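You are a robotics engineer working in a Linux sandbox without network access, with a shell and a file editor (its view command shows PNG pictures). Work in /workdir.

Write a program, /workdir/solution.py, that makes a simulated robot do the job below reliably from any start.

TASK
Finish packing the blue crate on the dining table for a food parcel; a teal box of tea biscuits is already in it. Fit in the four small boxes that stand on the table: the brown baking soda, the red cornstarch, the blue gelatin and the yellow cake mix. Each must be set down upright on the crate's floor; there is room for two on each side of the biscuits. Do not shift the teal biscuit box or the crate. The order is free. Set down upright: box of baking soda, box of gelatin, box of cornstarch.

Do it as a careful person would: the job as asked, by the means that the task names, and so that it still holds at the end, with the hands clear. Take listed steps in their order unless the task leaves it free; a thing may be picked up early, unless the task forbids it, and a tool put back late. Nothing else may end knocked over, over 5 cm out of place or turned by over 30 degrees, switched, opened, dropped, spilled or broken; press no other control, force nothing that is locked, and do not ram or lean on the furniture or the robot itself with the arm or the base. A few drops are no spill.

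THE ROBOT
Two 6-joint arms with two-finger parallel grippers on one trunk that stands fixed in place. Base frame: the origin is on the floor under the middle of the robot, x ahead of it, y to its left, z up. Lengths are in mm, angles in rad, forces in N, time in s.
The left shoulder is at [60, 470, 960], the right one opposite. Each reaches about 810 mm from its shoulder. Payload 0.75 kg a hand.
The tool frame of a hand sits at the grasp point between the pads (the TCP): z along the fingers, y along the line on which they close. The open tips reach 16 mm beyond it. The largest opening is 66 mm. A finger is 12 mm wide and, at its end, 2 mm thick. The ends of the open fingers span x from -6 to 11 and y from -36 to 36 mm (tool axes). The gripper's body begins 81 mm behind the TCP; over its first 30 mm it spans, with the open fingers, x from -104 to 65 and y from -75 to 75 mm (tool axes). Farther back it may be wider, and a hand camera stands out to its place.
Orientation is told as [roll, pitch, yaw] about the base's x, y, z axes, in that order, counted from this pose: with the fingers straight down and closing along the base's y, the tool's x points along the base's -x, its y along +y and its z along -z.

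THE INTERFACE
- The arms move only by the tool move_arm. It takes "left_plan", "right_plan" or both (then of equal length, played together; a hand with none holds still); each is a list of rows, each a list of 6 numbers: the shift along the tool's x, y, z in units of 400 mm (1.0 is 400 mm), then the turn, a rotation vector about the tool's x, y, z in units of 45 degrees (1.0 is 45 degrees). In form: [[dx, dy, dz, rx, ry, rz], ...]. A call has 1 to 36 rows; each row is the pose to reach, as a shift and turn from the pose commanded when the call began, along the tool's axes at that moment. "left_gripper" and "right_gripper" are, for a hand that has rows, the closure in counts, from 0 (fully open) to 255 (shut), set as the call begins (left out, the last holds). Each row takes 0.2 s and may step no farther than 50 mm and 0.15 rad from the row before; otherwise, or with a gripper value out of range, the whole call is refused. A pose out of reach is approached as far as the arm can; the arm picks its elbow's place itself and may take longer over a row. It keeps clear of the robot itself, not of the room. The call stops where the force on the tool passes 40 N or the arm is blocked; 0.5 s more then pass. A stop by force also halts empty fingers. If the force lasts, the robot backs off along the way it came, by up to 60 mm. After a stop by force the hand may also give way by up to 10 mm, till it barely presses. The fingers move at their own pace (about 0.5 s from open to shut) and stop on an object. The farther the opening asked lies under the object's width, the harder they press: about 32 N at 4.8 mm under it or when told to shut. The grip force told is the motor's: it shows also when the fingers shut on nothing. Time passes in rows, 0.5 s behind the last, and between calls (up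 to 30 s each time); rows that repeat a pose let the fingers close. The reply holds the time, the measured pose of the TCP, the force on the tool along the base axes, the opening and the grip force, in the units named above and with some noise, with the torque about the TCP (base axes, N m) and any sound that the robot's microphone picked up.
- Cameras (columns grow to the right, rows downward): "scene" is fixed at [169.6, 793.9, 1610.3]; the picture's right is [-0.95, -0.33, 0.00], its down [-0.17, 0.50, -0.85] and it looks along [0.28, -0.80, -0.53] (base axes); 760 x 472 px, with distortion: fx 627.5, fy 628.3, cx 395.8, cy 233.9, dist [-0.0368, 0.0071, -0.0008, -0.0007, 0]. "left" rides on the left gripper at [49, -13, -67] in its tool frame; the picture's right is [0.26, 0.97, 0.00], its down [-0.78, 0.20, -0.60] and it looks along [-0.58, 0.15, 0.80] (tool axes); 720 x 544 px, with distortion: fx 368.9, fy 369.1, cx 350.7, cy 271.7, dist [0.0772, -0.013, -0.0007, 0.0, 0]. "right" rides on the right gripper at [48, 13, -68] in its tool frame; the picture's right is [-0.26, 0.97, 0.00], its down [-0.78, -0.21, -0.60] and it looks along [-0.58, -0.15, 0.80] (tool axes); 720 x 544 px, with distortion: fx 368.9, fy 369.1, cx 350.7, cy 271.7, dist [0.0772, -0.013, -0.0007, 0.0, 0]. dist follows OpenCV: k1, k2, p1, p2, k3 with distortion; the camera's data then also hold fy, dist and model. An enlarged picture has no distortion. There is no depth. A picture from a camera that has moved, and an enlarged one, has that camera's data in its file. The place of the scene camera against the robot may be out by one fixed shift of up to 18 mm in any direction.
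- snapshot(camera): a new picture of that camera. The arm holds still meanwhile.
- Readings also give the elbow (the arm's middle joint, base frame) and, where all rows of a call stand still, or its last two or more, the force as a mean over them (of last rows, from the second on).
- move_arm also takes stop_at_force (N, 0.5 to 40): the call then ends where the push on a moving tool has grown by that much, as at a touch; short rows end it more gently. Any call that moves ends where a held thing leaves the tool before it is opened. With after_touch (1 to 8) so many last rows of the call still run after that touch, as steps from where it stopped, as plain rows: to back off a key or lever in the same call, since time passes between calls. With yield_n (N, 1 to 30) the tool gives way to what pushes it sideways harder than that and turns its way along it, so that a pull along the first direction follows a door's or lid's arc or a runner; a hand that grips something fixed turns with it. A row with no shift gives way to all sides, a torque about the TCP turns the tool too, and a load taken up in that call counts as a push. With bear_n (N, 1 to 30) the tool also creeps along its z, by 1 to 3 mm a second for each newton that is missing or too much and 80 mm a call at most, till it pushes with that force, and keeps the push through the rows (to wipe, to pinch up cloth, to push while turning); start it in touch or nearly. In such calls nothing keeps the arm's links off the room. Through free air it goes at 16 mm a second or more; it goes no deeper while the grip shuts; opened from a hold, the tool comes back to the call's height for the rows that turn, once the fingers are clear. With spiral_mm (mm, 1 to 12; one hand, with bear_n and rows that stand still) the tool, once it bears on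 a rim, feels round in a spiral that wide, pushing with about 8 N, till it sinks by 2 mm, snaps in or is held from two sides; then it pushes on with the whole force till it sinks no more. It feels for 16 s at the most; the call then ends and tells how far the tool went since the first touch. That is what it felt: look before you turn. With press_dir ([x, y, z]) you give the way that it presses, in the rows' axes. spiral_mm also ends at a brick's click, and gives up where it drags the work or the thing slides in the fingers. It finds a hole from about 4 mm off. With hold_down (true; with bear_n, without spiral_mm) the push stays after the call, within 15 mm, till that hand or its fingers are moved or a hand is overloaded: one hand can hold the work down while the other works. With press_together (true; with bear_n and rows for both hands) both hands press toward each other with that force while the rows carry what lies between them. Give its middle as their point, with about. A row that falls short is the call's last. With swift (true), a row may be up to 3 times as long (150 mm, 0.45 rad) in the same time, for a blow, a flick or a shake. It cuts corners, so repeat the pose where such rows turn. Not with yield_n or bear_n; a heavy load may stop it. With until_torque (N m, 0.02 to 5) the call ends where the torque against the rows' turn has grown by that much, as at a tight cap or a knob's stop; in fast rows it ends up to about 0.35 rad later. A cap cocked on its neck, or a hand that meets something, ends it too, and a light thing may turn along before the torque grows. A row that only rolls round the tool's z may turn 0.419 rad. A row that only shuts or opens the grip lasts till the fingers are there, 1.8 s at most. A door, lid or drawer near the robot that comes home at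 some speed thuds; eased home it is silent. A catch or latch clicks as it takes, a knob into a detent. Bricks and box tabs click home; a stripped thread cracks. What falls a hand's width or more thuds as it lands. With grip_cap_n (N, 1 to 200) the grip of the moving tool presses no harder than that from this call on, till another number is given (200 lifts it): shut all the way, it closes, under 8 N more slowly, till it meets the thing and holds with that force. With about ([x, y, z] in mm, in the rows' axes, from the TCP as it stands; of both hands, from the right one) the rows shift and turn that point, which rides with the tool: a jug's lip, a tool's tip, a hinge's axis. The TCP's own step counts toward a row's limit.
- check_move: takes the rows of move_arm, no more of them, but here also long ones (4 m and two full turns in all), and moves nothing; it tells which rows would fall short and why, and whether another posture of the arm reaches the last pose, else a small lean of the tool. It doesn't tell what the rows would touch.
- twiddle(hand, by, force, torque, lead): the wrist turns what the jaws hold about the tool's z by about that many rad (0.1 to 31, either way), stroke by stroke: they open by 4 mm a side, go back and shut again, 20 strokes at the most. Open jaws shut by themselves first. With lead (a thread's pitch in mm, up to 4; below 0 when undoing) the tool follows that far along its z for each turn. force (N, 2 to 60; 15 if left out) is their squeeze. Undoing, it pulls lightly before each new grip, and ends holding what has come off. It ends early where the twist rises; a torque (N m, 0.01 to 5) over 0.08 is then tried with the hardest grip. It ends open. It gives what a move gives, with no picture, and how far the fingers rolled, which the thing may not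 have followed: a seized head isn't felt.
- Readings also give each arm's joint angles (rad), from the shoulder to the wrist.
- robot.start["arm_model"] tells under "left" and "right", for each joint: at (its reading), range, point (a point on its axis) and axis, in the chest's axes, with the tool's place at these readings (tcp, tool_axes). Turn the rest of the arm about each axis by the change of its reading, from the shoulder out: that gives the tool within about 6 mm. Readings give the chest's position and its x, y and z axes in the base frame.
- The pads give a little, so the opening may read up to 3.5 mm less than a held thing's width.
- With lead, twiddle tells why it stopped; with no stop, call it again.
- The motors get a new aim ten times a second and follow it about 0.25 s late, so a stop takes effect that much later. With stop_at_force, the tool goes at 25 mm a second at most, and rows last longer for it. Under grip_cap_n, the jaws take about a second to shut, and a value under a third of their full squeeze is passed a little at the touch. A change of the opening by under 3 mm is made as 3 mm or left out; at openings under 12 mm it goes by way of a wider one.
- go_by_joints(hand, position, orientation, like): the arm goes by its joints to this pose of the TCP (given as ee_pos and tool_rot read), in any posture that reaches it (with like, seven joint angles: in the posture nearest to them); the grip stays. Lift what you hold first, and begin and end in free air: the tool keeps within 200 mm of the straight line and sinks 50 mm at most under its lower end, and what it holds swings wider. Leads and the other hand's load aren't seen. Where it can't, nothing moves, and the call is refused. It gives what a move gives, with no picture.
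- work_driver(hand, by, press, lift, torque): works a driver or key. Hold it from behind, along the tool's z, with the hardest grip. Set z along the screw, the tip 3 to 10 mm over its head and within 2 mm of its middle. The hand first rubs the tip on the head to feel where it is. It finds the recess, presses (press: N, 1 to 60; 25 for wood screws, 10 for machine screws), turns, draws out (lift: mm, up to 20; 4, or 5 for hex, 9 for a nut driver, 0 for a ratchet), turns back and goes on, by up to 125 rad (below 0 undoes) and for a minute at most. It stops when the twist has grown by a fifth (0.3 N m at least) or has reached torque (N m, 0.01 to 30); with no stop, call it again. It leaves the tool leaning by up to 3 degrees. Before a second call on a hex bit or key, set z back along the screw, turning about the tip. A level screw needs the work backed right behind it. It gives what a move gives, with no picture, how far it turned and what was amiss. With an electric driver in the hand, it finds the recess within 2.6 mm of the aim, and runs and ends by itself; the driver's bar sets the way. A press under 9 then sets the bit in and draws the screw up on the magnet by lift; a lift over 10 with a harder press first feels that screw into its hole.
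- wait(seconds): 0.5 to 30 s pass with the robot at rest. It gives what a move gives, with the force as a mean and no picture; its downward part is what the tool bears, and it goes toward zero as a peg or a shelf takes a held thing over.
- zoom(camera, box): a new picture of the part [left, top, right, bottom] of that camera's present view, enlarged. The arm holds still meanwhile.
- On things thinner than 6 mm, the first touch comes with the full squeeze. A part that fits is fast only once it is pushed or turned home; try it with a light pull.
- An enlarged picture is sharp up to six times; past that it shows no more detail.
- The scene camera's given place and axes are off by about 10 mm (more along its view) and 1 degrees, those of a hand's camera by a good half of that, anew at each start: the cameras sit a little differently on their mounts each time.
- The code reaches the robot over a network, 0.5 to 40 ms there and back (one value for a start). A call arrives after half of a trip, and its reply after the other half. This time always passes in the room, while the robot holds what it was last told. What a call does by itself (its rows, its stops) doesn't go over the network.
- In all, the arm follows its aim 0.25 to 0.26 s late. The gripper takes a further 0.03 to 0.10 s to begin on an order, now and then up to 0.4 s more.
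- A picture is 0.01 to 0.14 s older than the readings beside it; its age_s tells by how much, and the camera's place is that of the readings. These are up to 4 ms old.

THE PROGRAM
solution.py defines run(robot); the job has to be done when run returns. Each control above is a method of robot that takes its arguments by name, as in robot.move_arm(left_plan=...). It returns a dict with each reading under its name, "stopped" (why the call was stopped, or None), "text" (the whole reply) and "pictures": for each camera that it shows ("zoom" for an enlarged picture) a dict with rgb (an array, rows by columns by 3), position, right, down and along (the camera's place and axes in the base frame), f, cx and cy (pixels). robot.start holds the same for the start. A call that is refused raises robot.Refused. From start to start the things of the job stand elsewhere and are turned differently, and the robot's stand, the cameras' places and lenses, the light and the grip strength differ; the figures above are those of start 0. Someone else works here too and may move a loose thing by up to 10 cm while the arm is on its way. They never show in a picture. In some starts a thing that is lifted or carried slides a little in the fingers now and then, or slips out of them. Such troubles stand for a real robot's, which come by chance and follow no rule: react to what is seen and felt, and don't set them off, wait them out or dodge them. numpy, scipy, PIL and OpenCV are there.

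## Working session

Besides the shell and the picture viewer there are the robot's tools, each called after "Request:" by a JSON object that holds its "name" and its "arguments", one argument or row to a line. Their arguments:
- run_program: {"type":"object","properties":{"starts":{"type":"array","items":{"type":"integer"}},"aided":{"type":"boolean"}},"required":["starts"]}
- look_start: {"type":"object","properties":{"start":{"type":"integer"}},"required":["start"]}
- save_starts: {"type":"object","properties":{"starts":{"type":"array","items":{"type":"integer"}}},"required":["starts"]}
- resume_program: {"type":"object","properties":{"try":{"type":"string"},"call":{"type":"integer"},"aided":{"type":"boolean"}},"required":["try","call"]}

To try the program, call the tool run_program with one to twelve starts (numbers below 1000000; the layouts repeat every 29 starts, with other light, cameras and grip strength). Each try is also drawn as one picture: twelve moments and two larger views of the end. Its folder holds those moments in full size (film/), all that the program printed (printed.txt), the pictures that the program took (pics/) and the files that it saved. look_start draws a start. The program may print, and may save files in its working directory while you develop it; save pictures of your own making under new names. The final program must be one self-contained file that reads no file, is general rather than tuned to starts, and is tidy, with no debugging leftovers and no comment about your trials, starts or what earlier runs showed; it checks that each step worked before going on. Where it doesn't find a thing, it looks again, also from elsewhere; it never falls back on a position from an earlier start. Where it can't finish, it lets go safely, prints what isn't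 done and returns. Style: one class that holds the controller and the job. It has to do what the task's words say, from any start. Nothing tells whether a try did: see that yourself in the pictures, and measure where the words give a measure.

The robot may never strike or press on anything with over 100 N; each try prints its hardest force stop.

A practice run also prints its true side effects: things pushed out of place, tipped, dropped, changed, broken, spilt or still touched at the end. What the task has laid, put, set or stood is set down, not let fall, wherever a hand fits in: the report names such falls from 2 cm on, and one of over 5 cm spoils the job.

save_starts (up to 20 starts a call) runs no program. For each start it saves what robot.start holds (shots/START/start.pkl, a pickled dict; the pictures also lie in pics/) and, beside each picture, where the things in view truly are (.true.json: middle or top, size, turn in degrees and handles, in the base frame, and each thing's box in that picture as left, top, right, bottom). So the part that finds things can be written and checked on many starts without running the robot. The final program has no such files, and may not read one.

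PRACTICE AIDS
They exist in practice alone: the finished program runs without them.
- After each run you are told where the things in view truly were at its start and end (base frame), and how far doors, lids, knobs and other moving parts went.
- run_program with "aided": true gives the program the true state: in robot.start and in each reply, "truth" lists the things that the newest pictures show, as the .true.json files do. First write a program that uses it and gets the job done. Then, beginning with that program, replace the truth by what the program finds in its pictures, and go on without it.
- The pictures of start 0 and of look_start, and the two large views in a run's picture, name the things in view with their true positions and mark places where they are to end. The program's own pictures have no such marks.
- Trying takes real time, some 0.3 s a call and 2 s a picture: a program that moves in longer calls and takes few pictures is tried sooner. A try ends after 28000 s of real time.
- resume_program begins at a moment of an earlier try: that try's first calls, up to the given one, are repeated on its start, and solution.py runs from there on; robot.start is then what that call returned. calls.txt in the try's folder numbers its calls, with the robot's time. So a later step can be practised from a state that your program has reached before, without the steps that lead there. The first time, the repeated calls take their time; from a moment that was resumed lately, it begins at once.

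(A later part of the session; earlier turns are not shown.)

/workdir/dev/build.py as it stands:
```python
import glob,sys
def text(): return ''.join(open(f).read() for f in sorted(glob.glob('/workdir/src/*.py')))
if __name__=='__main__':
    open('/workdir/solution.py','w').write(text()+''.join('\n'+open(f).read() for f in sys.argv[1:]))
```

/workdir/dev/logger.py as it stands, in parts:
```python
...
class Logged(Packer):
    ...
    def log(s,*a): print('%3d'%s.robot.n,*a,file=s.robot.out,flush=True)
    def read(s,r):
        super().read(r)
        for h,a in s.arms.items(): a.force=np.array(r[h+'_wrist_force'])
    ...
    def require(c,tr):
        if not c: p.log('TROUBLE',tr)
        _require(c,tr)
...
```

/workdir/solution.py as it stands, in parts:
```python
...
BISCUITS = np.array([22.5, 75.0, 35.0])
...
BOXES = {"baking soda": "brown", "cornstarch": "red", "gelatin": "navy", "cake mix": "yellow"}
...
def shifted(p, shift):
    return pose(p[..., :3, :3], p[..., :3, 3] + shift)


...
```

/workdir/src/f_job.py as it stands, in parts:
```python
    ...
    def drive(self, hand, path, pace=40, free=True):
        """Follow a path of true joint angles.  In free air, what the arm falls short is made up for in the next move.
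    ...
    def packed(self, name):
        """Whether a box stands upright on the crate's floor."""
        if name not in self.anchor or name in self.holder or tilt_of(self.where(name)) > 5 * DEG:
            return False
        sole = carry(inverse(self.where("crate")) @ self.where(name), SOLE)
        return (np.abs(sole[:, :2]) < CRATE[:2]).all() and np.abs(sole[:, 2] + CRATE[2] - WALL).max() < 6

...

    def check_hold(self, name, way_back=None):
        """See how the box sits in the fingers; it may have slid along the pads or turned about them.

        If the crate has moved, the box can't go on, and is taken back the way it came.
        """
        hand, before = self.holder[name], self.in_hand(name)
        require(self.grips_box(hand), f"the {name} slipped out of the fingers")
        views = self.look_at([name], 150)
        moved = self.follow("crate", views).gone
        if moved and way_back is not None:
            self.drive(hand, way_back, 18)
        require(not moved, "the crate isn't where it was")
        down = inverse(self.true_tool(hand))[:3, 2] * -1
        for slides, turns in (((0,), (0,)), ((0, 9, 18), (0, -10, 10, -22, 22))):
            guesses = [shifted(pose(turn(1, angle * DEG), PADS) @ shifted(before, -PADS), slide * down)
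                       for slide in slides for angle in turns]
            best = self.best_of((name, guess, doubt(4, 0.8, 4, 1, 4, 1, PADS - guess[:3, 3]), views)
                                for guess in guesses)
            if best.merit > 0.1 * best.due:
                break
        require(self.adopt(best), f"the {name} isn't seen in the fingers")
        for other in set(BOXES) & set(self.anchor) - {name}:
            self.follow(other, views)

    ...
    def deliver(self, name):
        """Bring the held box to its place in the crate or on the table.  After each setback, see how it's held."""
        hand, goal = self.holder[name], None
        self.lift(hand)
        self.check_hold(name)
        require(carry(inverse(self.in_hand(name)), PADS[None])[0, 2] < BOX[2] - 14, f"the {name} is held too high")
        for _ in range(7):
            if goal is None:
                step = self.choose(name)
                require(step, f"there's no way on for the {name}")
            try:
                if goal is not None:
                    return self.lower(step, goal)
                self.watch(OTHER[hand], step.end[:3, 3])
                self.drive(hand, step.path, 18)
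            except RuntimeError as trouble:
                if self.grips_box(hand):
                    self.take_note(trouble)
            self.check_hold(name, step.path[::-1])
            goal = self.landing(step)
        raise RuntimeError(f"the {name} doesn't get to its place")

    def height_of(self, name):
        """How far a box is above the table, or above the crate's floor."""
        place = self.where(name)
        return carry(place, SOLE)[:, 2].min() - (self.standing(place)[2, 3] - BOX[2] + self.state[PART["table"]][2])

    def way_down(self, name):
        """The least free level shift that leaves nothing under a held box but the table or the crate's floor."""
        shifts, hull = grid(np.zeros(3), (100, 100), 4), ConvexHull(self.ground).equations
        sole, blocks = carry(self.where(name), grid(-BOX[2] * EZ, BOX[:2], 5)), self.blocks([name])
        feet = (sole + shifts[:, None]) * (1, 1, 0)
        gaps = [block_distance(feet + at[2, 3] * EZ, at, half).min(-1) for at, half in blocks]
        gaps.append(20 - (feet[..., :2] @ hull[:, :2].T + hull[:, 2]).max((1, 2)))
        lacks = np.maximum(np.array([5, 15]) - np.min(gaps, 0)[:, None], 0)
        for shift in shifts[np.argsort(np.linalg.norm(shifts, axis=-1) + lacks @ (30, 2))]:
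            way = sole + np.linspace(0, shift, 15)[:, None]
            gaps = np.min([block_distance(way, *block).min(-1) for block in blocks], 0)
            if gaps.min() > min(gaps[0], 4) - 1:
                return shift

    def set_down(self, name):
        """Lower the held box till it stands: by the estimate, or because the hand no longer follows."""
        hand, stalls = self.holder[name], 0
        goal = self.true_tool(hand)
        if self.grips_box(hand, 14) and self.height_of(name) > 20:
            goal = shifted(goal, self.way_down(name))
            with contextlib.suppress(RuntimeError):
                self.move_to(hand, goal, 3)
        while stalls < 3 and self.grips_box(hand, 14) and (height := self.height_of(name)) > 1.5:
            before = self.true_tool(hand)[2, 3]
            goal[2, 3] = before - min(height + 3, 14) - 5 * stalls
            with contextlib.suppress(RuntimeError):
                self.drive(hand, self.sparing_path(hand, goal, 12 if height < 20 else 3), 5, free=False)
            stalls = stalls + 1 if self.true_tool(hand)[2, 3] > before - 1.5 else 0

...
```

```bash
cd /workdir; echo == 120; grep -n -A48 "FAKE SHOVE" runs/023_start120/log.txt | cut -c1-200; echo; echo == 123; grep -n -A70 "FAKE SHOVE" runs/023_start123/log.txt | cut -c1-200
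```

```text
== 120
89: 75 FAKE SHOVE [39.  10.9  0. ]
90- 78    follow crate s:0.58/55 l:0.33/104 r:0.13/16 at [568.6  11.4 803. ] yaw -0 tilt 0.1 ERR [38.6 11.4 -2. ] -0.1 
91- 78    adopt cornstarch merit 97 s:0.89/155 l:0.88/168 r:0.88/48 at [447.3 -53.1 934.8] yaw 0 tilt 0.9 ERR [-39.3 -13.5  -0.3] -0.6
92- 78    follow gelatin r:0.91/35 at [619.7 215.  822.8] yaw 98 tilt 0.1 ERR [-37.9 -11.3  -0.4] -0.4 
93- 78    follow cake mix s:0.88/67 l:0.89/117 at [475.3 176.6 823.3] yaw 13 tilt 0.1 ERR [-39.3 -10.8   0. ] 0.1 
94- 78    follow baking soda s:0.45/43 l:0.23/149 at [643.2 -47.  827.1] yaw 0 tilt 0.0 ERR [ 0.6 -1.3 -0.1] 0.1 GONE
95- 78   hold cornstarch pads [-0.7  0.  42.3] lean 29.5 y axis [ 0.  57.3 -0.1]
96- 78   LANDING none slide 6.9 off [ -7.7  -3.3 108.6]
97- 78 CHOOSE held cornstarch right lean 30 from [447.5 -52.8 935.7] 0 to [494.2 -25.5 827.2] 60 PACKS cost 6.1 1.1s
98- 80  drive right 50 to [487.8 -33.1 997.6] miss [ 0.6 -0.9  4.1] max 4.3 q [ 42.9  33.7  56.5   9.   61.5 -19.8] bias [-0.3 -0.3 -0.   1.2 -0.3 -0.2] F [-11.9 -10.8  -5.8] w 44.5 S 1344
99- 83    follow crate s:0.46/57 l:0.08/111 r:0.28/41 at [568.6  11.4 803.2] yaw -0 tilt 0.1 ERR [38.6 11.4 -1.8] -0.1 GONE
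100- 85  drive right 50 to [444.  -52.1 989.9] miss [-1.3  1.5 -2.5] max 2.7 q [ 55.7  32.2  61.6 -25.1  71.3  60.2] bias [-0.3 -0.6  0.1  1.  -0.3 -0.3] F [4.  4.4 3.1] w 44.5 S 1289
101- 85 TROUBLE the crate isn't where it was
102- 85 SETBACK the crate isn't where it was
103- 85 WAY DOWN [48.  0.  0.]
104- 86  drive right 6 to [490.9 -50.6 987.4] miss [-1.3 -0.2 -2.8] max 3.3 q [ 51.8  39.9  48.6 -23.9  74.8  53.6] bias [-0.2 -0.1 -0.3  0.5  0.   0.1] F [-17.7 -23.1 -10.5] w 44.5 S 1377
105- 87  drive right 2 to [490.9 -50.6 970.6] miss [1.8 0.9 0.5] max 2.2 q [ 51.4  40.   51.3 -23.7  71.6  55.2] bias [-0.2 -0.1 -0.3  0.5  0.   0.1] F [ 9.4 11.5  3. ] w 44.5 S 1380
106- 88  drive right 2 to [490.9 -50.6 957. ] miss [ 3.3 -0.1  2.8] max 4.3 q [ 51.4  40.   53.4 -24.5  69.5  56.5] bias [-0.2 -0.1 -0.3  0.5  0.   0.1] F [6.3 9.9 0.4] w 44.5 S 1380
107- 89  drive right 2 to [490.9 -50.6 945.8] miss [ 4.8 -0.7  6.1] max 7.3 q [ 51.4  39.8  55.6 -25.4  67.2  57.6] bias [-0.2 -0.1 -0.3  0.5  0.   0.1] F [-7.8 -7.5  3.4] w 44.5 S 1379
108- 90  drive right 2 to [490.9 -50.6 937.8] miss [ 5.9  0.4 12.2] max 13.7 q [ 51.5  39.8  56.  -25.7  66.4  58. ] bias [-0.2 -0.1 -0.3  0.5  0.   0.1] F [ 8.6 10.6 14.9] w 44.5 S 1380
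109- 91  drive right 2 to [490.9 -50.6 935.9] miss [ 6.3  1.1 13.8] max 15.3 q [ 51.4  39.8  56.1 -25.6  66.2  57.6] bias [-0.2 -0.1 -0.3  0.5  0.   0.1] F [-2.8 -1.9 10.3] w 44.5 S 1380
110- 92  drive right 3 to [490.9 -50.6 930.6] miss [ 7.6  0.9 16.4] max 18.4 q [ 51.5  39.8  56.8 -26.2  65.4  58.8] bias [-0.2 -0.1 -0.3  0.5  0.   0.1] F [ 5.7  9.4 15.7] w 44.5 S 1380
111- 93  drive right 2 to [490.9 -50.6 932.8] miss [ 4.6  0.5 13.4] max 14.7 q [ 51.5  39.8  56.6 -25.6  66.1  58.1] bias [-0.2 -0.1 -0.3  0.5  0.   0.1] F [-10.8 -14.4   3.9] w 44.5 S 1378
112- 94  drive right 3 to [490.9 -50.6 927.1] miss [ 6.9  1.5 18. ] max 19.8 q [ 51.5  39.8  56.9 -26.1  65.2  58.7] bias [-0.2 -0.1 -0.3  0.5  0.   0.1] F [ 2.1  2.5 12.9] w 44.5 S 1380
113- 95  drive right 3 to [490.9 -50.6 920.9] miss [ 8.2  2.2 18.2] max 20.5 q [ 51.5  39.8  58.2 -26.5  63.5  59.2] bias [-0.2 -0.1 -0.3  0.5  0.   0.1] F [ 7.2 11.2 15.7] w 44.5 S 1380
114- 96  drive right 2 to [490.9 -50.6 924.9] miss [ 4.8  1.8 14.1] max 15.5 q [ 51.6  40.1  57.4 -25.8  64.9  58.8] bias [-0.2 -0.1 -0.3  0.5  0.   0.1] F [-13.  -17.    3.7] w 44.5 S 1380
115- 97  drive right 3 to [490.9 -50.6 919.9] miss [ 7.6  2.1 15.8] max 17.7 q [ 51.4  40.1  58.2 -26.1  63.4  59. ] bias [-0.2 -0.1 -0.3  0.5  0.   0.1] F [ 8.9 13.5 15.6] w 44.5 S 1381
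116- 98  drive right 2 to [490.9 -50.6 921.5] miss [ 5.7  1.9 13.8] max 15.5 q [ 51.5  40.2  58.2 -26.   63.8  59. ] bias [-0.2 -0.1 -0.3  0.5  0.   0.1] F [ 2.9  4.9 10.3] w 44.5 S 1381
117- 99  drive right 3 to [490.9 -50.6 916.2] miss [ 7.3  1.9 17.6] max 19.7 q [ 51.5  40.2  58.6 -26.6  63.2  59.6] bias [-0.2 -0.1 -0.3  0.5  0.   0.1] F [ 6.6  9.9 15.2] w 44.5 S 1381
118-100  drive right 2 to [490.9 -50.6 919.7] miss [ 4.7  1.7 13.4] max 15.0 q [ 51.6  40.2  58.6 -26.1  63.6  59.4] bias [-0.2 -0.1 -0.3  0.5  0.   0.1] F [ 3.7  4.9 10. ] w 44.5 S 1380
119-101  drive right 3 to [490.9 -50.6 913.9] miss [ 7.1  2.  16.7] max 18.8 q [ 51.4  40.2  59.2 -26.5  62.4  59.6] bias [-0.2 -0.1 -0.3  0.5  0.   0.1] F [ 6.   9.3 14.6] w 44.5 S 1381
120-102  drive right 2 to [490.9 -50.6 916.5] miss [ 4.   1.7 14. ] max 15.6 q [ 51.6  40.2  59.  -26.2  63.2  59.5] bias [-0.2 -0.1 -0.3  0.5  0.   0.1] F [ -9.5 -10.9   5. ] w 44.5 S 1379
121-103  drive right 3 to [490.9 -50.6 911.4] miss [ 7.1  2.3 17.2] max 19.3 q [ 51.4  40.3  59.5 -26.6  62.1  59.8] bias [-0.2 -0.1 -0.3  0.5  0.   0.1] F [ 5.4  9.7 13.9] w 44.5 S 1381
122-104  drive right 2 to [490.9 -50.6 914.5] miss [ 3.8  1.8 13.7] max 15.0 q [ 51.6  40.4  59.  -26.1  63.2  59.6] bias [-0.2 -0.1 -0.3  0.5  0.   0.1] F [-7.4 -7.7  7. ] w 44.5 S 1380
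123-105  drive right 3 to [490.9 -50.6 909.1] miss [ 6.5  2.1 18.2] max 20.2 q [ 51.5  40.4  59.5 -26.6  62.3  60. ] bias [-0.2 -0.1 -0.3  0.5  0.   0.1] F [-3.2 -1.2 12.8] w 44.5 S 1381
124-106  drive right 3 to [490.9 -50.6 903.1] miss [ 7.9  2.8 22.7] max 25.1 q [ 51.5  40.5  59.6 -27.   61.7  60.7] bias [-0.2 -0.1 -0.3  0.5  0.   0.1] F [-2.8 -1.  13.7] w 44.5 S 1383
125-107 LET GO cornstarch at [502.1 -48.4 871.6] yaw 0 tilt 1.8 ERR [-31.4 -12.8 -23.6] 0.1 TRUE [495.0, -47.0, 897.0] -180.0 0
126-   !! 108 move_arm  ["right hand out of reach, approached as far as the arm can: row 1 (row 1: the arm can't take that pose from this posture; short by 0.0 mm and 0.052 rad)"]
127-108  fingers right 55.0 55.5
128-109  drive right 2 to [496.8 -48.9 941. ] miss [ -1.9  -1.4 -19.2] max 19.2 q [ 51.5  39.5  62.3 -27.6  59.4  62.8] bias [-0.2 -0.1 -2.   1.2  2.  -2. ] F [ 9.8 11.8 -4.9] w 55.5 S 1372
129-110  fingers right 66.0 66.1
130-111  drive left 6 to [ 354.9  341.8 1123.2] miss [-1.5  3.   1.7] max 3.0 q [ -6.4 -25.1 110.1 -29.   70.9  52.4] bias [-0.9  0.4 -0.3  0.8 -0.2 -0.6] F [10.7  0.9  7.3] w 66.1 S 618
131-112  drive right 3 to [494.6 -50.8 941.6] miss [ -3.   -1.9 -10.3] max 10.3 q [ 51.4  37.7  63.9 -26.9  58.9  62. ] bias [-0.1  0.4 -2.   1.3  2.  -2. ] F [10.8 14.3 -3.4] w 66.1 S 1356
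132-114  drive right 22 to [ 353.6 -340.2 1125.3] miss [ -7.6  -1.2 -14.9] max 14.9 q [  4.9 -26.3 114.7  33.6  69.1 -60.5] bias [ 1.4  1.6 -2.  -1.6  2.   2. ] F [10.5  3.3  5.8] w 66.1 S 614
133-117    follow crate s:0.34/128 l:0.25/112 r:0.41/156 at [568.6  11.3 803.2] yaw -0 tilt 0.1 ERR [40.6 10.3 -1.8] -0.1 GONE
134-117 TROUBLE the crate isn't where it was
135-117 SETBACK the crate isn't where it was
136-121  drive left 18 to [ 336.5  128.1 1112.9] miss [-0.8  2.1  5.7] max 5.7 q [-55.2   2.6  78.4   9.5  79.5 -27.4] bias [-0.1  0.6 -0.   0.1 -0.   0. ] F [-8.2 12.4 -8.9] w 66.1 S 881
137-123  drive left 19 to [ 529.6  325.7 1085.1] miss [-0.4  0.9 -1.7] max 1.7 q [ -4.9  21.4  61.6 -30.8  91.   77.3] bias [-0.4  0.3 -0.1  0.6 -0.2 -0.3] F [-19.3   1.4  -9.7] w 66.1 S 1120

== 123
127:101 FAKE SHOVE [ 12.7 -40.6   0. ]
128-104    follow crate s:0.31/113 l:0.27/96 at [ 539.8 -191.4  803.3] yaw 0 tilt 0.0 ERR [  9.8 -41.4  -1.7] 0.2 GONE
129-106  drive right 50 to [ 594.6 -322.2  895.9] miss [ 7.  -3.3  7.5] max 9.3 q [   0.5   41.7   67.5   47.2   72.5 -100.9] bias [-0.1 -0.   0.4  1.4  0.2 -0.4] F [3.8 0.3 2.9] w 43.9 S 1332
130-106 TROUBLE the crate isn't where it was
131-106 SETBACK the crate isn't where it was
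132-106 WAY DOWN [ 0. 88.  0.]
133-107  drive right 10 to [ 600.1 -237.3  903.4] miss [  6.6 -11.7   1.1] max 13.7 q [  9.3  43.1  64.1  45.8  66.3 -92.8] bias [ 0.5  0.2  0.2  1.3  0.4 -0.2] F [-21.4  -7.6   0.1] w 43.7 S 1373
134-108  drive right 2 to [ 600.1 -237.3  903.4] miss [ 0.2 -2.5 -1.1] max 2.9 q [  9.8  43.5  64.1  47.   67.1 -93.4] bias [ 0.7  0.1  0.4  1.6  0.2 -0.1] F [ 6.6 -3.8  2.7] w 43.7 S 1374
135-109  drive right 2 to [ 600.1 -237.3  888.3] miss [ 1.4 -0.2  1.9] max 2.0 q [ 10.   44.3  65.2  48.   65.2 -94.5] bias [ 0.7  0.1  0.4  1.6  0.2 -0.1] F [ 0.9 -4.6  4.8] w 43.7 S 1377
136-110  drive right 2 to [ 600.1 -237.3  876.2] miss [0.6 1.5 3.5] max 3.9 q [ 10.1  45.1  66.2  48.9  64.  -96.2] bias [ 0.7  0.1  0.4  1.6  0.2 -0.1] F [ 0.9 -5.3  6.2] w 43.7 S 1378
137-111  drive right 1 to [ 600.1 -237.3  875.1] miss [0.7 1.5 4.6] max 5.1 q [ 10.1  45.1  66.1  48.9  64.  -96.3] bias [ 0.7  0.1  0.4  1.6  0.2 -0.1] F [-11.6  -4.6   3.8] w 43.7 S 1378
138-112  drive right 2 to [ 600.1 -237.3  870.2] miss [1.2 1.8 9.4] max 10.0 q [ 10.1  45.1  66.1  49.3  64.  -96.7] bias [ 0.7  0.1  0.4  1.6  0.2 -0.1] F [-9.8 -5.   7. ] w 43.9 S 1379
139-113 LET GO baking soda at [ 602.9 -227.6  829.5] yaw 85 tilt 1.8 ERR [-33.   96.8   0.2] 0.3 TRUE [603.0, -234.0, 831.0] -95.0 9
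140-114  fingers right 55.0 54.9
141-115  drive right 8 to [ 599.  -232.7  940.3] miss [ -4.9   6.5 -11.7] max 11.7 q [ 11.   42.   62.1  46.9  69.9 -89.1] bias [ 0.2 -0.7  0.1  1.3  0.3 -0.2] F [ 0.2 -1.  -8.4] w 54.9 S 1369
142-116  fingers right 66.0 65.8
143-117  drive left 5 to [ 342.4  328.5 1133.6] miss [-1.9  2.   3.1] max 3.1 q [ -1.8 -25.  111.3 -42.3  75.9  70.4] bias [-0.9  0.5 -0.3  0.9 -0.4 -0.9] F [-6.5 -2.2 -5.1] w 66.0 S 613
144-118  drive right 2 to [ 594.4 -226.1  940.1] miss [-2.1  1.2 -1.7] max 2.1 q [ 11.3  41.5  61.1  46.1  71.3 -87.9] bias [-0.  -0.9  0.1  1.5  0.2 -0.3] F [ 0.2 -0.2 -8.4] w 65.8 S 1367
145-119  drive right 22 to [ 362.7 -361.8 1109.5] miss [-6.6  5.   3. ] max 6.6 q [ 13.5 -22.8 106.6  12.4  73.3 -29.2] bias [-1.  -0.  -0.2  1.6  0.1 -1. ] F [10.9  2.4  4.6] w 65.8 S 615
146-122    follow crate s:0.07/162 l:0.11/118 r:0.11/133 at [ 539.9 -191.4  803.3] yaw 0 tilt 0.0 ERR [ 32.9 -90.4  -1.7] -12.8 GONE
147-122 TROUBLE the crate isn't where it was
148-122 SETBACK the crate isn't where it was
149-126  drive left 19 to [ 328.9  104.4 1119.7] miss [-0.8  1.9  5.9] max 5.9 q [-55.1   0.5  81.2   3.4  70.8  -8. ] bias [-0.1  0.6  0.1  0.3 -0.1 -0.2] F [-5.2 10.4 -7.6] w 66.0 S 874
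150-128  drive left 19 to [ 521.2  318.8 1098.5] miss [ 0.5  0.7 -4.4] max 4.4 q [ -2.3  21.9  62.8 -41.4  93.5  85.1] bias [-0.3  0.2 -0.1  0.7 -0.1 -0.5] F [-20.2  -0.9  -9.2] w 66.0 S 1120
151-130  drive left 17 to [ 341.7  329.7 1127.9] miss [-1.4  3.2  0.7] max 3.2 q [ -3.9 -23.9 109.9 -37.1  76.7  67. ] bias [-1.1  0.4 -0.3  1.1 -0.5 -0.9] F [11.   2.   7.1] w 66.0 S 612
152-132  drive right 15 to [ 336.6 -148.9 1108.9] miss [-2.2  0.3 -6.9] max 6.9 q [ 55.4   4.8  77.6 -12.5  86.2  43.3] bias [-0.6 -0.3 -0.6  0.9  0.2 -0.7] F [ -7.7 -12.4  -9.2] w 65.8 S 891
153-134  drive right 22 to [ 520.4 -326.7 1080.6] miss [ 0.2 -0.6  6.8] max 6.8 q [  6.7  21.9  58.4  26.3  95.6 -81.9] bias [-0.6 -0.  -0.   1.  -0.  -0.3] F [-21.1  -0.9 -10.1] w 65.8 S 1113
154-136  drive right 16 to [ 352.3 -345.  1114.2] miss [ 0.7 -0.5 -1.8] max 1.8 q [ 10.9 -22.  106.9  20.3  74.4 -46.6] bias [-0.9 -0.  -0.2  1.6  0.4 -0.7] F [12.4 -0.4  7.2] w 65.8 S 617
155-138    adopt crate merit 52 l:0.57/150 r:0.76/96 r:0.69/119 r:0.69/152 s:0.81/168 l:0.58/156 l:0.61/150 at [ 505.1 -103.3  803.3] yaw 13 tilt 0.0 ERR [-1.9 -2.3 -1.7] 0.4
156-138    WAYS baking soda upright 207 on head 6
157-138    WAYS cake mix upright 134 on head 4
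158-138    WAYS cornstarch upright 182 on head -11
159-138    WAYS gelatin upright 185 on head -52
160-138    adopt baking soda merit 207 s:0.80/186 l:0.86/119 l:0.84/82 l:0.87/101 r:0.87/150 r:0.81/89 r:0.87/186 at [ 602.  -248.3  823.1] yaw 86 tilt 0.0 ERR [ 2.   0.9 -0.2] 0.4
161-138    WAYS cake mix upright 128 on head 4
162-138    WAYS cornstarch upright 192 on head -13
163-138    WAYS gelatin upright 184 on head -54
164-138    adopt cornstarch merit 192 s:0.81/74 l:0.89/128 l:0.87/147 l:0.91/130 r:0.80/110 r:0.91/94 r:0.82/116 at [ 446.5 -177.6  827.2] yaw 13 tilt 0.0 ERR [ 0.2  0.  -0. ] 0.7
165-138    WAYS cake mix upright 127 on head 4
166-138    WAYS gelatin upright 184 on head -54
167-138    adopt gelatin merit 184 s:0.85/136 l:0.86/186 l:0.88/93 l:0.83/176 r:0.91/30 r:0.78/104 r:0.81/114 at [570.7  61.4 823. ] yaw 103 tilt 0.0 ERR [ 0.3  1.7 -0.2] 0.1
168-138    WAYS cake mix upright 148 on head 16
169-138    adopt cake mix merit 148 s:0.89/127 l:0.91/34 l:0.86/123 l:0.82/134 r:0.89/87 r:0.82/87 r:0.83/34 at [412.9  78.7 823.2] yaw 140 tilt 0.0 ERR [-0.3  1.6 -0. ] -0.3
170-138    follow biscuits s:0.90/53 l:0.92/42 l:0.92/36 l:0.91/36 r:0.92/35 r:0.92/48 r:0.85/41 at [ 504.7 -101.3  792.1] yaw 13 tilt 0.0 ERR [ 0.5  0.6 -0.1] 0.4 
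171-141    follow crate s:0.77/162 l:0.83/99 r:0.75/140 at [ 504.7 -102.2  803.2] yaw 13 tilt 0.0 ERR [-2.3 -1.2 -1.8] 0.4 
172-141    adopt baking soda merit 115 s:0.83/186 l:0.88/106 r:0.87/186 at [ 601.5 -247.3  823.1] yaw 86 tilt 0.0 ERR [ 1.8  0.9 -0.1] 0.3
173-141    follow cornstarch s:0.77/112 l:0.92/130 r:0.83/115 at [ 446.5 -176.9  827.2] yaw 13 tilt 0.0 ERR [-0.1  0.2  0. ] 0.8 
174-141    follow gelatin s:0.85/163 l:0.87/182 r:0.81/114 at [570.7  61.7 823. ] yaw 103 tilt 0.0 ERR [ 0.1  1.7 -0.2] 0.1 
175-141    follow cake mix s:0.91/138 l:0.79/141 r:0.83/33 at [413.   78.7 823.2] yaw 140 tilt 0.0 ERR [-0.6  1.7  0. ] -0.3 
176-141 CHOOSE  baking soda right lean 30 from [ 601.4 -247.1  823.1] 86 to [ 588.6 -133.4  827.1] 13 PACKS cost 9.4 1.4s
177-142  drive left 5 to [ 346.4  329.9 1139.2] miss [-0.9  0.2  0. ] max 0.9 q [ -1.  -25.8 112.8 -44.8  73.1  70.1] bias [-1.3  0.4 -0.3  1.2 -0.7 -1.2] F [9.2 0.5 5.6] w 66.0 S 618
178-143  drive right 22 to [ 601.2 -250.5  940.7] miss [ 1.1 -5.5 -0.2] max 5.5 q [ 11.9  43.3  51.3  29.8  78.2 -78.6] bias [-0.3 -0.2 -0.   1.2  0.1 -0.2] F [-24.4  -5.   -2.6] w 65.8 S 1382
179-146    follow crate s:0.74/162 l:0.87/81 r:0.88/45 at [ 504.7 -102.2  803.1] yaw 13 tilt 0.1 ERR [-2.3 -1.2 -1.9] 0.4 
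180-146    adopt baking soda merit 67 s:0.78/178 l:0.88/113 r:0.90/32 at [ 600.8 -247.6  823.1] yaw 86 tilt 0.0 ERR [ 1.2  0.6 -0. ] 0.3
181-146    follow cornstarch s:0.76/112 l:0.91/130 r:0.81/41 at [ 446.4 -176.8  827.3] yaw 13 tilt 0.0 ERR [-0.   0.3  0.1] 0.8 
182-146    follow gelatin s:0.62/41 l:0.89/145 r:0.74/92 at [570.5  61.7 823.1] yaw 103 tilt 0.0 ERR [ 0.   1.8 -0.1] 0.1 
183-146    follow cake mix l:0.86/47 at [413.   78.7 823.3] yaw 140 tilt 0.0 ERR [-0.5  1.8  0.1] -0.3 
184-147  drive right 3 to [ 600.4 -250.8  918.1] miss [ 0.4 -1.2 -0.4] max 1.2 q [ 12.4  43.7  55.1  30.3  74.4 -80.4] bias [-0.1 -0.2 -0.1  0.9  0.1  0. ] F [4.9 0.4 6.2] w 65.8 S 1381
185-148  drive right 5 to [ 600.4 -250.8  873.1] miss [ 1.4 -1.3 -0.1] max 1.4 q [ 12.5  46.3  58.8  30.8  68.7 -83.3] bias [-0.  -0.3  0.2  1.   0.1 -0.2] F [3.  0.5 5. ] w 65.8 S 1391
186-150    follow crate l:0.87/81 r:0.85/14 at [ 504.6 -102.3  803.1] yaw 13 tilt 0.1 ERR [-2.4 -1.3 -1.9] 0.3 
187-150    adopt baking soda merit 35 l:0.85/103 r:0.84/51 at [ 600.3 -246.8  823.1] yaw 86 tilt 0.0 ERR [ 0.8  1.6 -0. ] 0.5
188-150    follow cornstarch l:0.91/130 at [ 446.4 -176.7  827.2] yaw 13 tilt 0.0 ERR [-0.1  0.6  0.1] 0.8 
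189-150    follow gelatin l:0.89/144 r:0.81/62 at [570.5  61.6 823. ] yaw 103 tilt 0.0 ERR [ 0.   1.9 -0.1] 0.2 
190-150    follow cake mix l:0.88/46 at [413.   78.6 823.2] yaw 140 tilt 0.0 ERR [-0.5  1.9  0.1] -0.3 
191-151  drive right 1 to [ 600.1 -250.2  873. ] miss [-1.2 -0.2 -2.4] max 2.4 q [ 12.7  46.2  59.3  31.1  68.7 -84.2] bias [-0.  -0.4 -0.   1.   0.2  0.2] F [13.3  1.6  1.2] w 65.8 S 1388
192-152  fingers right 0 43.9
193-153  drive right 3 to [ 598.7 -250.1  895.5] miss [-0.9 -0.7 -3.5] max 4.3 q [ 12.9  45.2  57.   29.6  72.  -81.4] bias [-0.2 -0.8  0.3  1.6 -0.  -0.4] F [  8.6   1.3 -10.6] w 43.9 S 1385
194-156    follow crate s:0.74/162 l:0.89/78 r:0.81/10 at [ 504.3 -102.4  803. ] yaw 13 tilt 0.1 ERR [-2.7 -1.4 -2. ] 0.3 
195-156    adopt baking soda merit 52 s:0.77/141 l:0.83/107 r:0.83/40 at [ 598.8 -248.2  844.4] yaw 86 tilt 0.5 ERR [ 1.5  0.3 -0.5] 0.2
196-156    follow gelatin s:0.64/44 l:0.89/130 r:0.79/33 at [570.5  61.6 823. ] yaw 103 tilt 0.0 ERR [ 0.2  2.  -0. ] 0.2 
197-156    follow cornstarch s:0.75/112 l:0.91/130 r:0.77/14 at [ 446.3 -176.6  827.2] yaw 13 tilt 0.0 ERR [-0.   0.8  0.2] 0.8 
```

```bash
cd /workdir && python - <<'E'
def edit(p,*pairs):
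    s=open(p).read()
    for old,new in pairs:
        assert s.count(old)==1,(s.count(old),old)
        s=s.replace(old,new)
    open(p,'w').write(s)
edit('src/f_job.py',
('''    def check_hold(self, name, way_back=None):''','''    def check_hold(self, name, way_back=()):'''),
('''        if moved and way_back is not None:
            self.drive(hand, way_back, 18)
''','''        for path in way_back if moved else ():
            self.drive(hand, path, 18)
'''),
('''        hand, goal = self.holder[name], None
''','''        hand, goal, way_back = self.holder[name], None, []
'''),
('''                require(step, f"there's no way on for the {name}")
''','''                require(step, f"there's no way on for the {name}")
                way_back.insert(0, step.path[::-1])
'''),
('''            self.check_hold(name, step.path[::-1])
''','''            self.check_hold(name, way_back)
'''),
('''            if gaps.min() > min(gaps[0], 4) - 1:
''','''            if gaps.min() > np.clip(gaps[0], 1, 4) - 1 or not shift.any():
'''),
('''        """Lower the held box till it stands: by the estimate, or because the hand no longer follows."""
''','''        """Lower the held box till it stands: by the estimate, or because the hand no longer follows.

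        A box that hangs lower than the biscuits' top has nothing under it, and goes straight down.
        """
'''),
('''self.height_of(name) > 20:''','''self.height_of(name) > 2 * BISCUITS[2] - 15:'''))
E
python dev/build.py && awk 'length>120{print FILENAME": "FNR}' solution.py; sed -n '/def check_hold/,/def grips_box/p;/def deliver/,/def let_go/p' solution.py
cat > dev/fakeshove.py <<'E'

class Logged(Logged):
    """Pretends that the crate moved during the second carry into it; cuts the fourth short with no way on."""
    count=0; shove=False; block=False
    def choose(s,held=None):
        if held and s.block: s.block=False; s.log('FAKE no way'); return None
        p=super().choose(held)
        if not held: s.block=False
        if held and p and p.packs:
            s.count+=1
            if s.count==1: s.r2=np.random.default_rng(int(abs(s.robot.start['left_ee_pos'][0]*1000+s.robot.start['pictures']['scene']['f']*100)))
            if s.count==2: s.shove=True
            if s.count==5:
                k=s.r2.uniform(.45,.95); p.path=p.path[:int(len(p.path)*k)]; s.block=True; s.log('FAKE CUT %.2f'%k)
        return p
    def check_hold(s,n,*a):
        if s.shove:
            s.shove=False; an,r=s.r2.uniform(0,7),s.r2.uniform(25,70); d=r*np.array([np.cos(an),np.sin(an),0]); s.log('FAKE SHOVE',d)
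            for m in ['crate','biscuits']+[m for m in BOXES if s.packed(m)]: s.anchor[m]=shifted(s.anchor[m],d)
        super().check_hold(n,*a)
E
python dev/build.py dev/logger.py dev/fakeshove.py && python -c "import solution"
```

```text
    def check_hold(self, name, way_back=()):
        """See how the box sits in the fingers; it may have slid along the pads or turned about them.

        If the crate has moved, the box can't go on, and is taken back the way it came.
        """
        hand, before = self.holder[name], self.in_hand(name)
        require(self.grips_box(hand), f"the {name} slipped out of the fingers")
        views = self.look_at([name], 150)
        moved = self.follow("crate", views).gone
        for path in way_back if moved else ():
            self.drive(hand, path, 18)
        require(not moved, "the crate isn't where it was")
        down = inverse(self.true_tool(hand))[:3, 2] * -1
        for slides, turns in (((0,), (0,)), ((0, 9, 18), (0, -10, 10, -22, 22))):
            guesses = [shifted(pose(turn(1, angle * DEG), PADS) @ shifted(before, -PADS), slide * down)
                       for slide in slides for angle in turns]
            best = self.best_of((name, guess, doubt(4, 0.8, 4, 1, 4, 1, PADS - guess[:3, 3]), views)
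                                for guess in guesses)
            if best.merit > 0.1 * best.due:
                break
        require(self.adopt(best), f"the {name} isn't seen in the fingers")
        for other in set(BOXES) & set(self.anchor) - {name}:
            self.follow(other, views)

    def grips_box(self, hand, slack=5):
    def deliver(self, name):
        """Bring the held box to its place in the crate or on the table.  After each setback, see how it's held."""
        hand, goal, way_back = self.holder[name], None, []
        self.lift(hand)
        self.check_hold(name)
        require(carry(inverse(self.in_hand(name)), PADS[None])[0, 2] < BOX[2] - 14, f"the {name} is held too high")
        for _ in range(7):
            if goal is None:
                step = self.choose(name)
                require(step, f"there's no way on for the {name}")
                way_back.insert(0, step.path[::-1])
            try:
                if goal is not None:
                    return self.lower(step, goal)
                self.watch(OTHER[hand], step.end[:3, 3])
                self.drive(hand, step.path, 18)
            except RuntimeError as trouble:
                if self.grips_box(hand):
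                    self.take_note(trouble)
            self.check_hold(name, way_back)
            goal = self.landing(step)
        raise RuntimeError(f"the {name} doesn't get to its place")

    def height_of(self, name):
        """How far a box is above the table, or above the crate's floor."""
        place = self.where(name)
        return carry(place, SOLE)[:, 2].min() - (self.standing(place)[2, 3] - BOX[2] + self.state[PART["table"]][2])

    def way_down(self, name):
        """The least free level shift that leaves nothing under a held box but the table or the crate's floor."""
        shifts, hull = grid(np.zeros(3), (100, 100), 4), ConvexHull(self.ground).equations
        sole, blocks = carry(self.where(name), grid(-BOX[2] * EZ, BOX[:2], 5)), self.blocks([name])
        feet = (sole + shifts[:, None]) * (1, 1, 0)
        gaps = [block_distance(feet + at[2, 3] * EZ, at, half).min(-1) for at, half in blocks]
        gaps.append(20 - (feet[..., :2] @ hull[:, :2].T + hull[:, 2]).max((1, 2)))
        lacks = np.maximum(np.array([5, 15]) - np.min(gaps, 0)[:, None], 0)
        for shift in shifts[np.argsort(np.linalg.norm(shifts, axis=-1) + lacks @ (30, 2))]:
            way = sole + np.linspace(0, shift, 15)[:, None]
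            gaps = np.min([block_distance(way, *block).min(-1) for block in blocks], 0)
            if gaps.min() > np.clip(gaps[0], 1, 4) - 1 or not shift.any():
                return shift

    def set_down(self, name):
        """Lower the held box till it stands: by the estimate, or because the hand no longer follows.

        A box that hangs lower than the biscuits' top has nothing under it, and goes straight down.
        """
        hand, stalls = self.holder[name], 0
        goal = self.true_tool(hand)
        if self.grips_box(hand, 14) and self.height_of(name) > 2 * BISCUITS[2] - 15:
            goal = shifted(goal, self.way_down(name))
            with contextlib.suppress(RuntimeError):
                self.move_to(hand, goal, 3)
        while stalls < 3 and self.grips_box(hand, 14) and (height := self.height_of(name)) > 1.5:
            before = self.true_tool(hand)[2, 3]
            goal[2, 3] = before - min(height + 3, 14) - 5 * stalls
            with contextlib.suppress(RuntimeError):
                self.drive(hand, self.sparing_path(hand, goal, 12 if height < 20 else 3), 5, free=False)
            stalls = stalls + 1 if self.true_tool(hand)[2, 3] > before - 1.5 else 0

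    def let_go(self, hand):
```

Request:
{"name": "run_program", "arguments": {
  "starts": [120,123,125,115,87,104,92,103],
  "aided": true
}}

```text
start 120: the program ran to its end; ended at 581 s after 339 calls; force stops 0; side effects: none; picture: runs/024_start120/film.png
truly, at the start (base frame, mm): box of baking soda middle [720.0, -262.0, 825.0], turned 6.0 degrees; recycling crate middle [530.0, 0.0, 805.0], turned 0.0 degrees; box of gelatin middle [619.0, 215.0, 825.0], turned -82.0 degrees; box of cornstarch middle [424.0, -268.0, 825.0], turned 179.0 degrees; box of cake mix middle [476.0, 176.0, 825.0], turned 13.0 degrees; box of tea biscuits middle [530.0, 0.0, 794.0], turned 90.0 degrees
truly, at the end (base frame, mm): box of baking soda middle [603.0, -46.0, 829.0], turned 1.0 degrees; recycling crate middle [530.0, 0.0, 805.0], turned 0.0 degrees; box of gelatin middle [608.0, 35.0, 829.0], turned -59.0 degrees; box of cornstarch middle [456.0, -50.0, 829.0], turned -180.0 degrees; box of cake mix middle [456.0, 37.0, 829.0], turned -59.0 degrees
truly, parts that move: near table leaf slides from 0 (shut) to 300 (open) mm: 0 at the start, 0 to 0 on the way, 0 at the end
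Setback: the crate isn't where it was.
Setback: the crate isn't where it was.
Setback: there's no way on for the cornstarch.
Setback: the cornstarch is held too high.
Setback: the cake mix is held too high.
All four boxes stand upright in the crate.

start 123: the program ran to its end; ended at 580 s after 374 calls; force stops 0; side effects: none; picture: runs/024_start123/film.png
truly, at the start (base frame, mm): box of baking soda middle [674.0, -316.0, 825.0], turned -85.0 degrees; recycling crate middle [530.0, -150.0, 805.0], turned 0.0 degrees; box of gelatin middle [581.0, 32.0, 825.0], turned 99.0 degrees; box of cornstarch middle [442.0, -350.0, 825.0], turned 0.0 degrees; box of cake mix middle [416.0, 78.0, 825.0], turned -40.0 degrees; box of tea biscuits middle [530.0, -150.0, 794.0], turned 90.0 degrees
truly, at the end (base frame, mm): box of baking soda middle [603.0, -187.0, 829.0], turned -120.0 degrees; recycling crate middle [530.0, -150.0, 805.0], turned 0.0 degrees; box of gelatin middle [456.0, -100.0, 829.0], turned 0.0 degrees; box of cornstarch middle [455.0, -199.0, 829.0], turned 0.0 degrees; box of cake mix middle [605.0, -101.0, 829.0], turned -180.0 degrees; box of tea biscuits middle [530.0, -150.0, 794.0], turned 90.0 degrees
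truly, parts that move: near table leaf slides from 0 (shut) to 300 (open) mm: 0 at the start, 0 to 0 on the way, 0 at the end
Setback: the crate isn't where it was.
Setback: the crate isn't where it was.
Setback: there's no way on for the gelatin.
All four boxes stand upright in the crate.

start 125: the program ran to its end; ended at 570 s after 367 calls; force stops 0; side effects: none; picture: runs/024_start125/film.png
truly, at the start (base frame, mm): box of baking soda middle [681.0, -362.0, 825.0], turned -161.0 degrees; recycling crate middle [530.0, -150.0, 805.0], turned 0.0 degrees; box of gelatin middle [600.0, 70.0, 825.0], turned 0.0 degrees; box of cornstarch middle [424.0, -381.0, 825.0], turned -2.0 degrees; box of cake mix middle [427.0, 113.0, 825.0], turned 133.0 degrees; box of tea biscuits middle [530.0, -150.0, 794.0], turned 90.0 degrees
truly, at the end (base frame, mm): box of baking soda middle [601.0, -188.0, 829.0], turned -121.0 degrees; recycling crate middle [530.0, -150.0, 805.0], turned 0.0 degrees; box of gelatin middle [458.0, -113.0, 829.0], turned -59.0 degrees; box of cornstarch middle [457.0, -200.0, 829.0], turned 0.0 degrees; box of cake mix middle [605.0, -102.0, 829.0], turned 0.0 degrees; box of tea biscuits middle [530.0, -150.0, 794.0], turned 90.0 degrees
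truly, parts that move: near table leaf slides from 0 (shut) to 300 (open) mm: 0 at the start, 0 to 0 on the way, 0 at the end
Setback: the cake mix is held too high.
Setback: the crate isn't where it was.
Setback: the crate isn't where it was.
Setback: there's no way on for the gelatin.
All four boxes stand upright in the crate.

start 115: the program ran to its end; ended at 534 s after 334 calls; force stops 0; side effects: none; picture: runs/024_start115/film.png
truly, at the start (base frame, mm): box of baking soda middle [560.0, -499.0, 825.0], turned -176.0 degrees; recycling crate middle [530.0, -150.0, 805.0], turned 0.0 degrees; box of gelatin middle [582.0, 22.0, 825.0], turned -100.0 degrees; box of cornstarch middle [450.0, -370.0, 825.0], turned 0.0 degrees; box of cake mix middle [456.0, 171.0, 825.0], turned 17.0 degrees; box of tea biscuits middle [530.0, -150.0, 794.0], turned 90.0 degrees
truly, at the end (base frame, mm): box of baking soda middle [602.0, -186.0, 829.0], turned -120.0 degrees; recycling crate middle [530.0, -150.0, 805.0], turned 0.0 degrees; box of gelatin middle [606.0, -89.0, 829.0], turned 179.0 degrees; box of cornstarch middle [455.0, -200.0, 829.0], turned 1.0 degrees; box of cake mix middle [456.0, -115.0, 829.0], turned -60.0 degrees; box of tea biscuits middle [530.0, -150.0, 794.0], turned 90.0 degrees
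Setback: the crate isn't where it was.
Setback: the crate isn't where it was.
Setback: there's no way on for the cake mix.
Setback: the cake mix is held too high.
All four boxes stand upright in the crate.

start 87: the program ran to its end; ended at 590 s after 371 calls; force stops 10, the hardest at 40 N; side effects: none; picture: runs/024_start87/film.png
truly, at the start (base frame, mm): box of baking soda middle [757.0, -353.0, 825.0], turned -129.0 degrees; recycling crate middle [580.0, -100.0, 805.0], turned 0.0 degrees; box of gelatin middle [650.0, 120.0, 825.0], turned 0.0 degrees; box of cornstarch middle [447.0, -270.0, 825.0], turned -174.0 degrees; box of cake mix middle [493.0, 76.0, 825.0], turned -87.0 degrees; box of tea biscuits middle [580.0, -100.0, 794.0], turned 90.0 degrees
truly, at the end (base frame, mm): box of baking soda middle [657.0, -62.0, 829.0], turned -120.0 degrees; recycling crate middle [580.0, -100.0, 805.0], turned 0.0 degrees; box of gelatin middle [507.0, -64.0, 829.0], turned -60.0 degrees; box of cornstarch middle [504.0, -149.0, 829.0], turned -180.0 degrees; box of cake mix middle [654.0, -155.0, 829.0], turned 180.0 degrees
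truly, parts that move: near table leaf slides from 0 (shut) to 300 (open) mm: 0 at the start, 0 to 0 on the way, 0 at the end; far table leaf slides from 0 (shut) to 300 (open) mm: 0 at the start, 0 to 0 on the way, 0 at the end
Setback: the right arm was stopped in row 8 (right hand): the force on the tool passed its limit at 40 N (the readings are from after the stop).
Setback: the right arm was stopped in row 11 (right hand): the force on the tool passed its limit at 40 N (the readings are from after the stop).
Setback: the right arm was stopped in row 3 (right hand): the force on the tool passed its limit at 40 N (the readings are from after the stop).
Setback: the crate isn't where it was.
Setback: there's no way on for the cornstarch.
All four boxes stand upright in the crate.

start 104: the program ran to its end; ended at 468 s after 308 calls; force stops 0; side effects: none; picture: runs/024_start104/film.png
truly, at the start (base frame, mm): box of baking soda middle [685.0, -327.0, 825.0], turned 174.0 degrees; recycling crate middle [530.0, -150.0, 805.0], turned 0.0 degrees; box of gelatin middle [503.0, 12.0, 825.0], turned 171.0 degrees; box of cornstarch middle [468.0, -362.0, 825.0], turned 14.0 degrees; box of cake mix middle [402.0, 75.0, 825.0], turned 92.0 degrees; box of tea biscuits middle [530.0, -150.0, 794.0], turned 90.0 degrees
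truly, at the end (base frame, mm): box of baking soda middle [607.0, -184.0, 829.0], turned -120.0 degrees; recycling crate middle [530.0, -150.0, 805.0], turned 0.0 degrees; box of gelatin middle [607.0, -91.0, 829.0], turned -179.0 degrees; box of cornstarch middle [456.0, -211.0, 829.0], turned 0.0 degrees; box of cake mix middle [455.0, -133.0, 829.0], turned 120.0 degrees; box of tea biscuits middle [530.0, -150.0, 794.0], turned 90.0 degrees
truly, parts that move: near table leaf slides from 0 (shut) to 300 (open) mm: 0 at the start, 0 to 0 on the way, 0 at the end
Setback: the crate isn't where it was.
Setback: the crate isn't where it was.
Setback: there's no way on for the baking soda.
All four boxes stand upright in the crate.

start 92: the program ran to its end; ended at 758 s after 483 calls; force stops 0; side effects: none; picture: runs/024_start92/film.png
truly, at the start (base frame, mm): box of baking soda middle [582.0, -362.0, 825.0], turned -18.0 degrees; recycling crate middle [530.0, -150.0, 805.0], turned 0.0 degrees; box of gelatin middle [600.0, 70.0, 825.0], turned 0.0 degrees; box of cornstarch middle [458.0, -343.0, 825.0], turned 50.0 degrees; box of cake mix middle [429.0, 112.0, 825.0], turned 0.0 degrees; box of tea biscuits middle [530.0, -150.0, 794.0], turned 90.0 degrees
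truly, at the end (base frame, mm): box of baking soda middle [604.0, -187.0, 829.0], turned 59.0 degrees; recycling crate middle [530.0, -150.0, 805.0], turned 0.0 degrees; box of gelatin middle [456.0, -101.0, 829.0], turned 180.0 degrees; box of cornstarch middle [456.0, -201.0, 829.0], turned 0.0 degrees; box of cake mix middle [604.0, -101.0, 829.0], turned 180.0 degrees; box of tea biscuits middle [530.0, -150.0, 794.0], turned 90.0 degrees
truly, parts that move: near table leaf slides from 0 (shut) to 300 (open) mm: 0 at the start, 0 to 0 on the way, 0 at the end
Setback: the baking soda is held too high.
Setback: the cake mix is held too high.
Setback: the crate isn't where it was.
Setback: the crate isn't where it was.
Setback: the gelatin is held too high.
Setback: there's no way on for the gelatin.
Setback: the gelatin is held too high.
All four boxes stand upright in the crate.

start 103: the program ran to its end; ended at 594 s after 378 calls; force stops 0; side effects: none; picture: runs/024_start103/film.png
truly, at the start (base frame, mm): box of baking soda middle [600.0, -370.0, 825.0], turned 0.0 degrees; recycling crate middle [530.0, -150.0, 805.0], turned 0.0 degrees; box of gelatin middle [558.0, 90.0, 825.0], turned 130.0 degrees; box of cornstarch middle [459.0, -419.0, 825.0], turned 98.0 degrees; box of cake mix middle [531.0, 0.0, 825.0], turned 4.0 degrees; box of tea biscuits middle [530.0, -150.0, 794.0], turned 90.0 degrees
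truly, at the end (base frame, mm): box of baking soda middle [456.0, -202.0, 829.0], turned 0.0 degrees; recycling crate middle [530.0, -150.0, 805.0], turned 0.0 degrees; box of gelatin middle [458.0, -118.0, 829.0], turned 119.0 degrees; box of cornstarch middle [604.0, -190.0, 829.0], turned -120.0 degrees; box of cake mix middle [603.0, -101.0, 829.0], turned -1.0 degrees; box of tea biscuits middle [530.0, -150.0, 794.0], turned 90.0 degrees
truly, parts that move: near table leaf slides from 0 (shut) to 300 (open) mm: 0 at the start, 0 to 0 on the way, 0 at the end
Setback: the crate isn't where it was.
Setback: the crate isn't where it was.
Setback: the baking soda is held too high.
Setback: the cornstarch is held too high.
Setback: the cornstarch slipped out of the fingers.
Setback: there's no way on for the baking soda.
All four boxes stand upright in the crate.
```

```bash
cd /workdir && python dev/build.py && cp solution.py dev/solution_v6.py && wc -l solution.py && awk 'length>120{print FILENAME": "FNR}' solution.py; grep -n -i "truth\|open(\|pickle\|imwrite\|logger\|fake\|start [0-9]" solution.py; python - <<'E'
import ast,re,collections
s=open('/workdir/solution.py').read(); t=ast.parse(s)
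defs=[n.name for n in ast.walk(t) if isinstance(n,(ast.FunctionDef,ast.ClassDef))]+[x.id for n in t.body if isinstance(n,ast.Assign) for tt in n.targets for x in ast.walk(tt) if isinstance(x,ast.Name)]
print('unused:',[d for d in defs if len(re.findall(r'\b'+d+r'\b',s))<2])
E
md5sum solution.py; rm -rf __pycache__
```

```text
1524 solution.py
unused: ['__init__']
01ce1133a3e72e8a94a58cdb433b3630  solution.py
```

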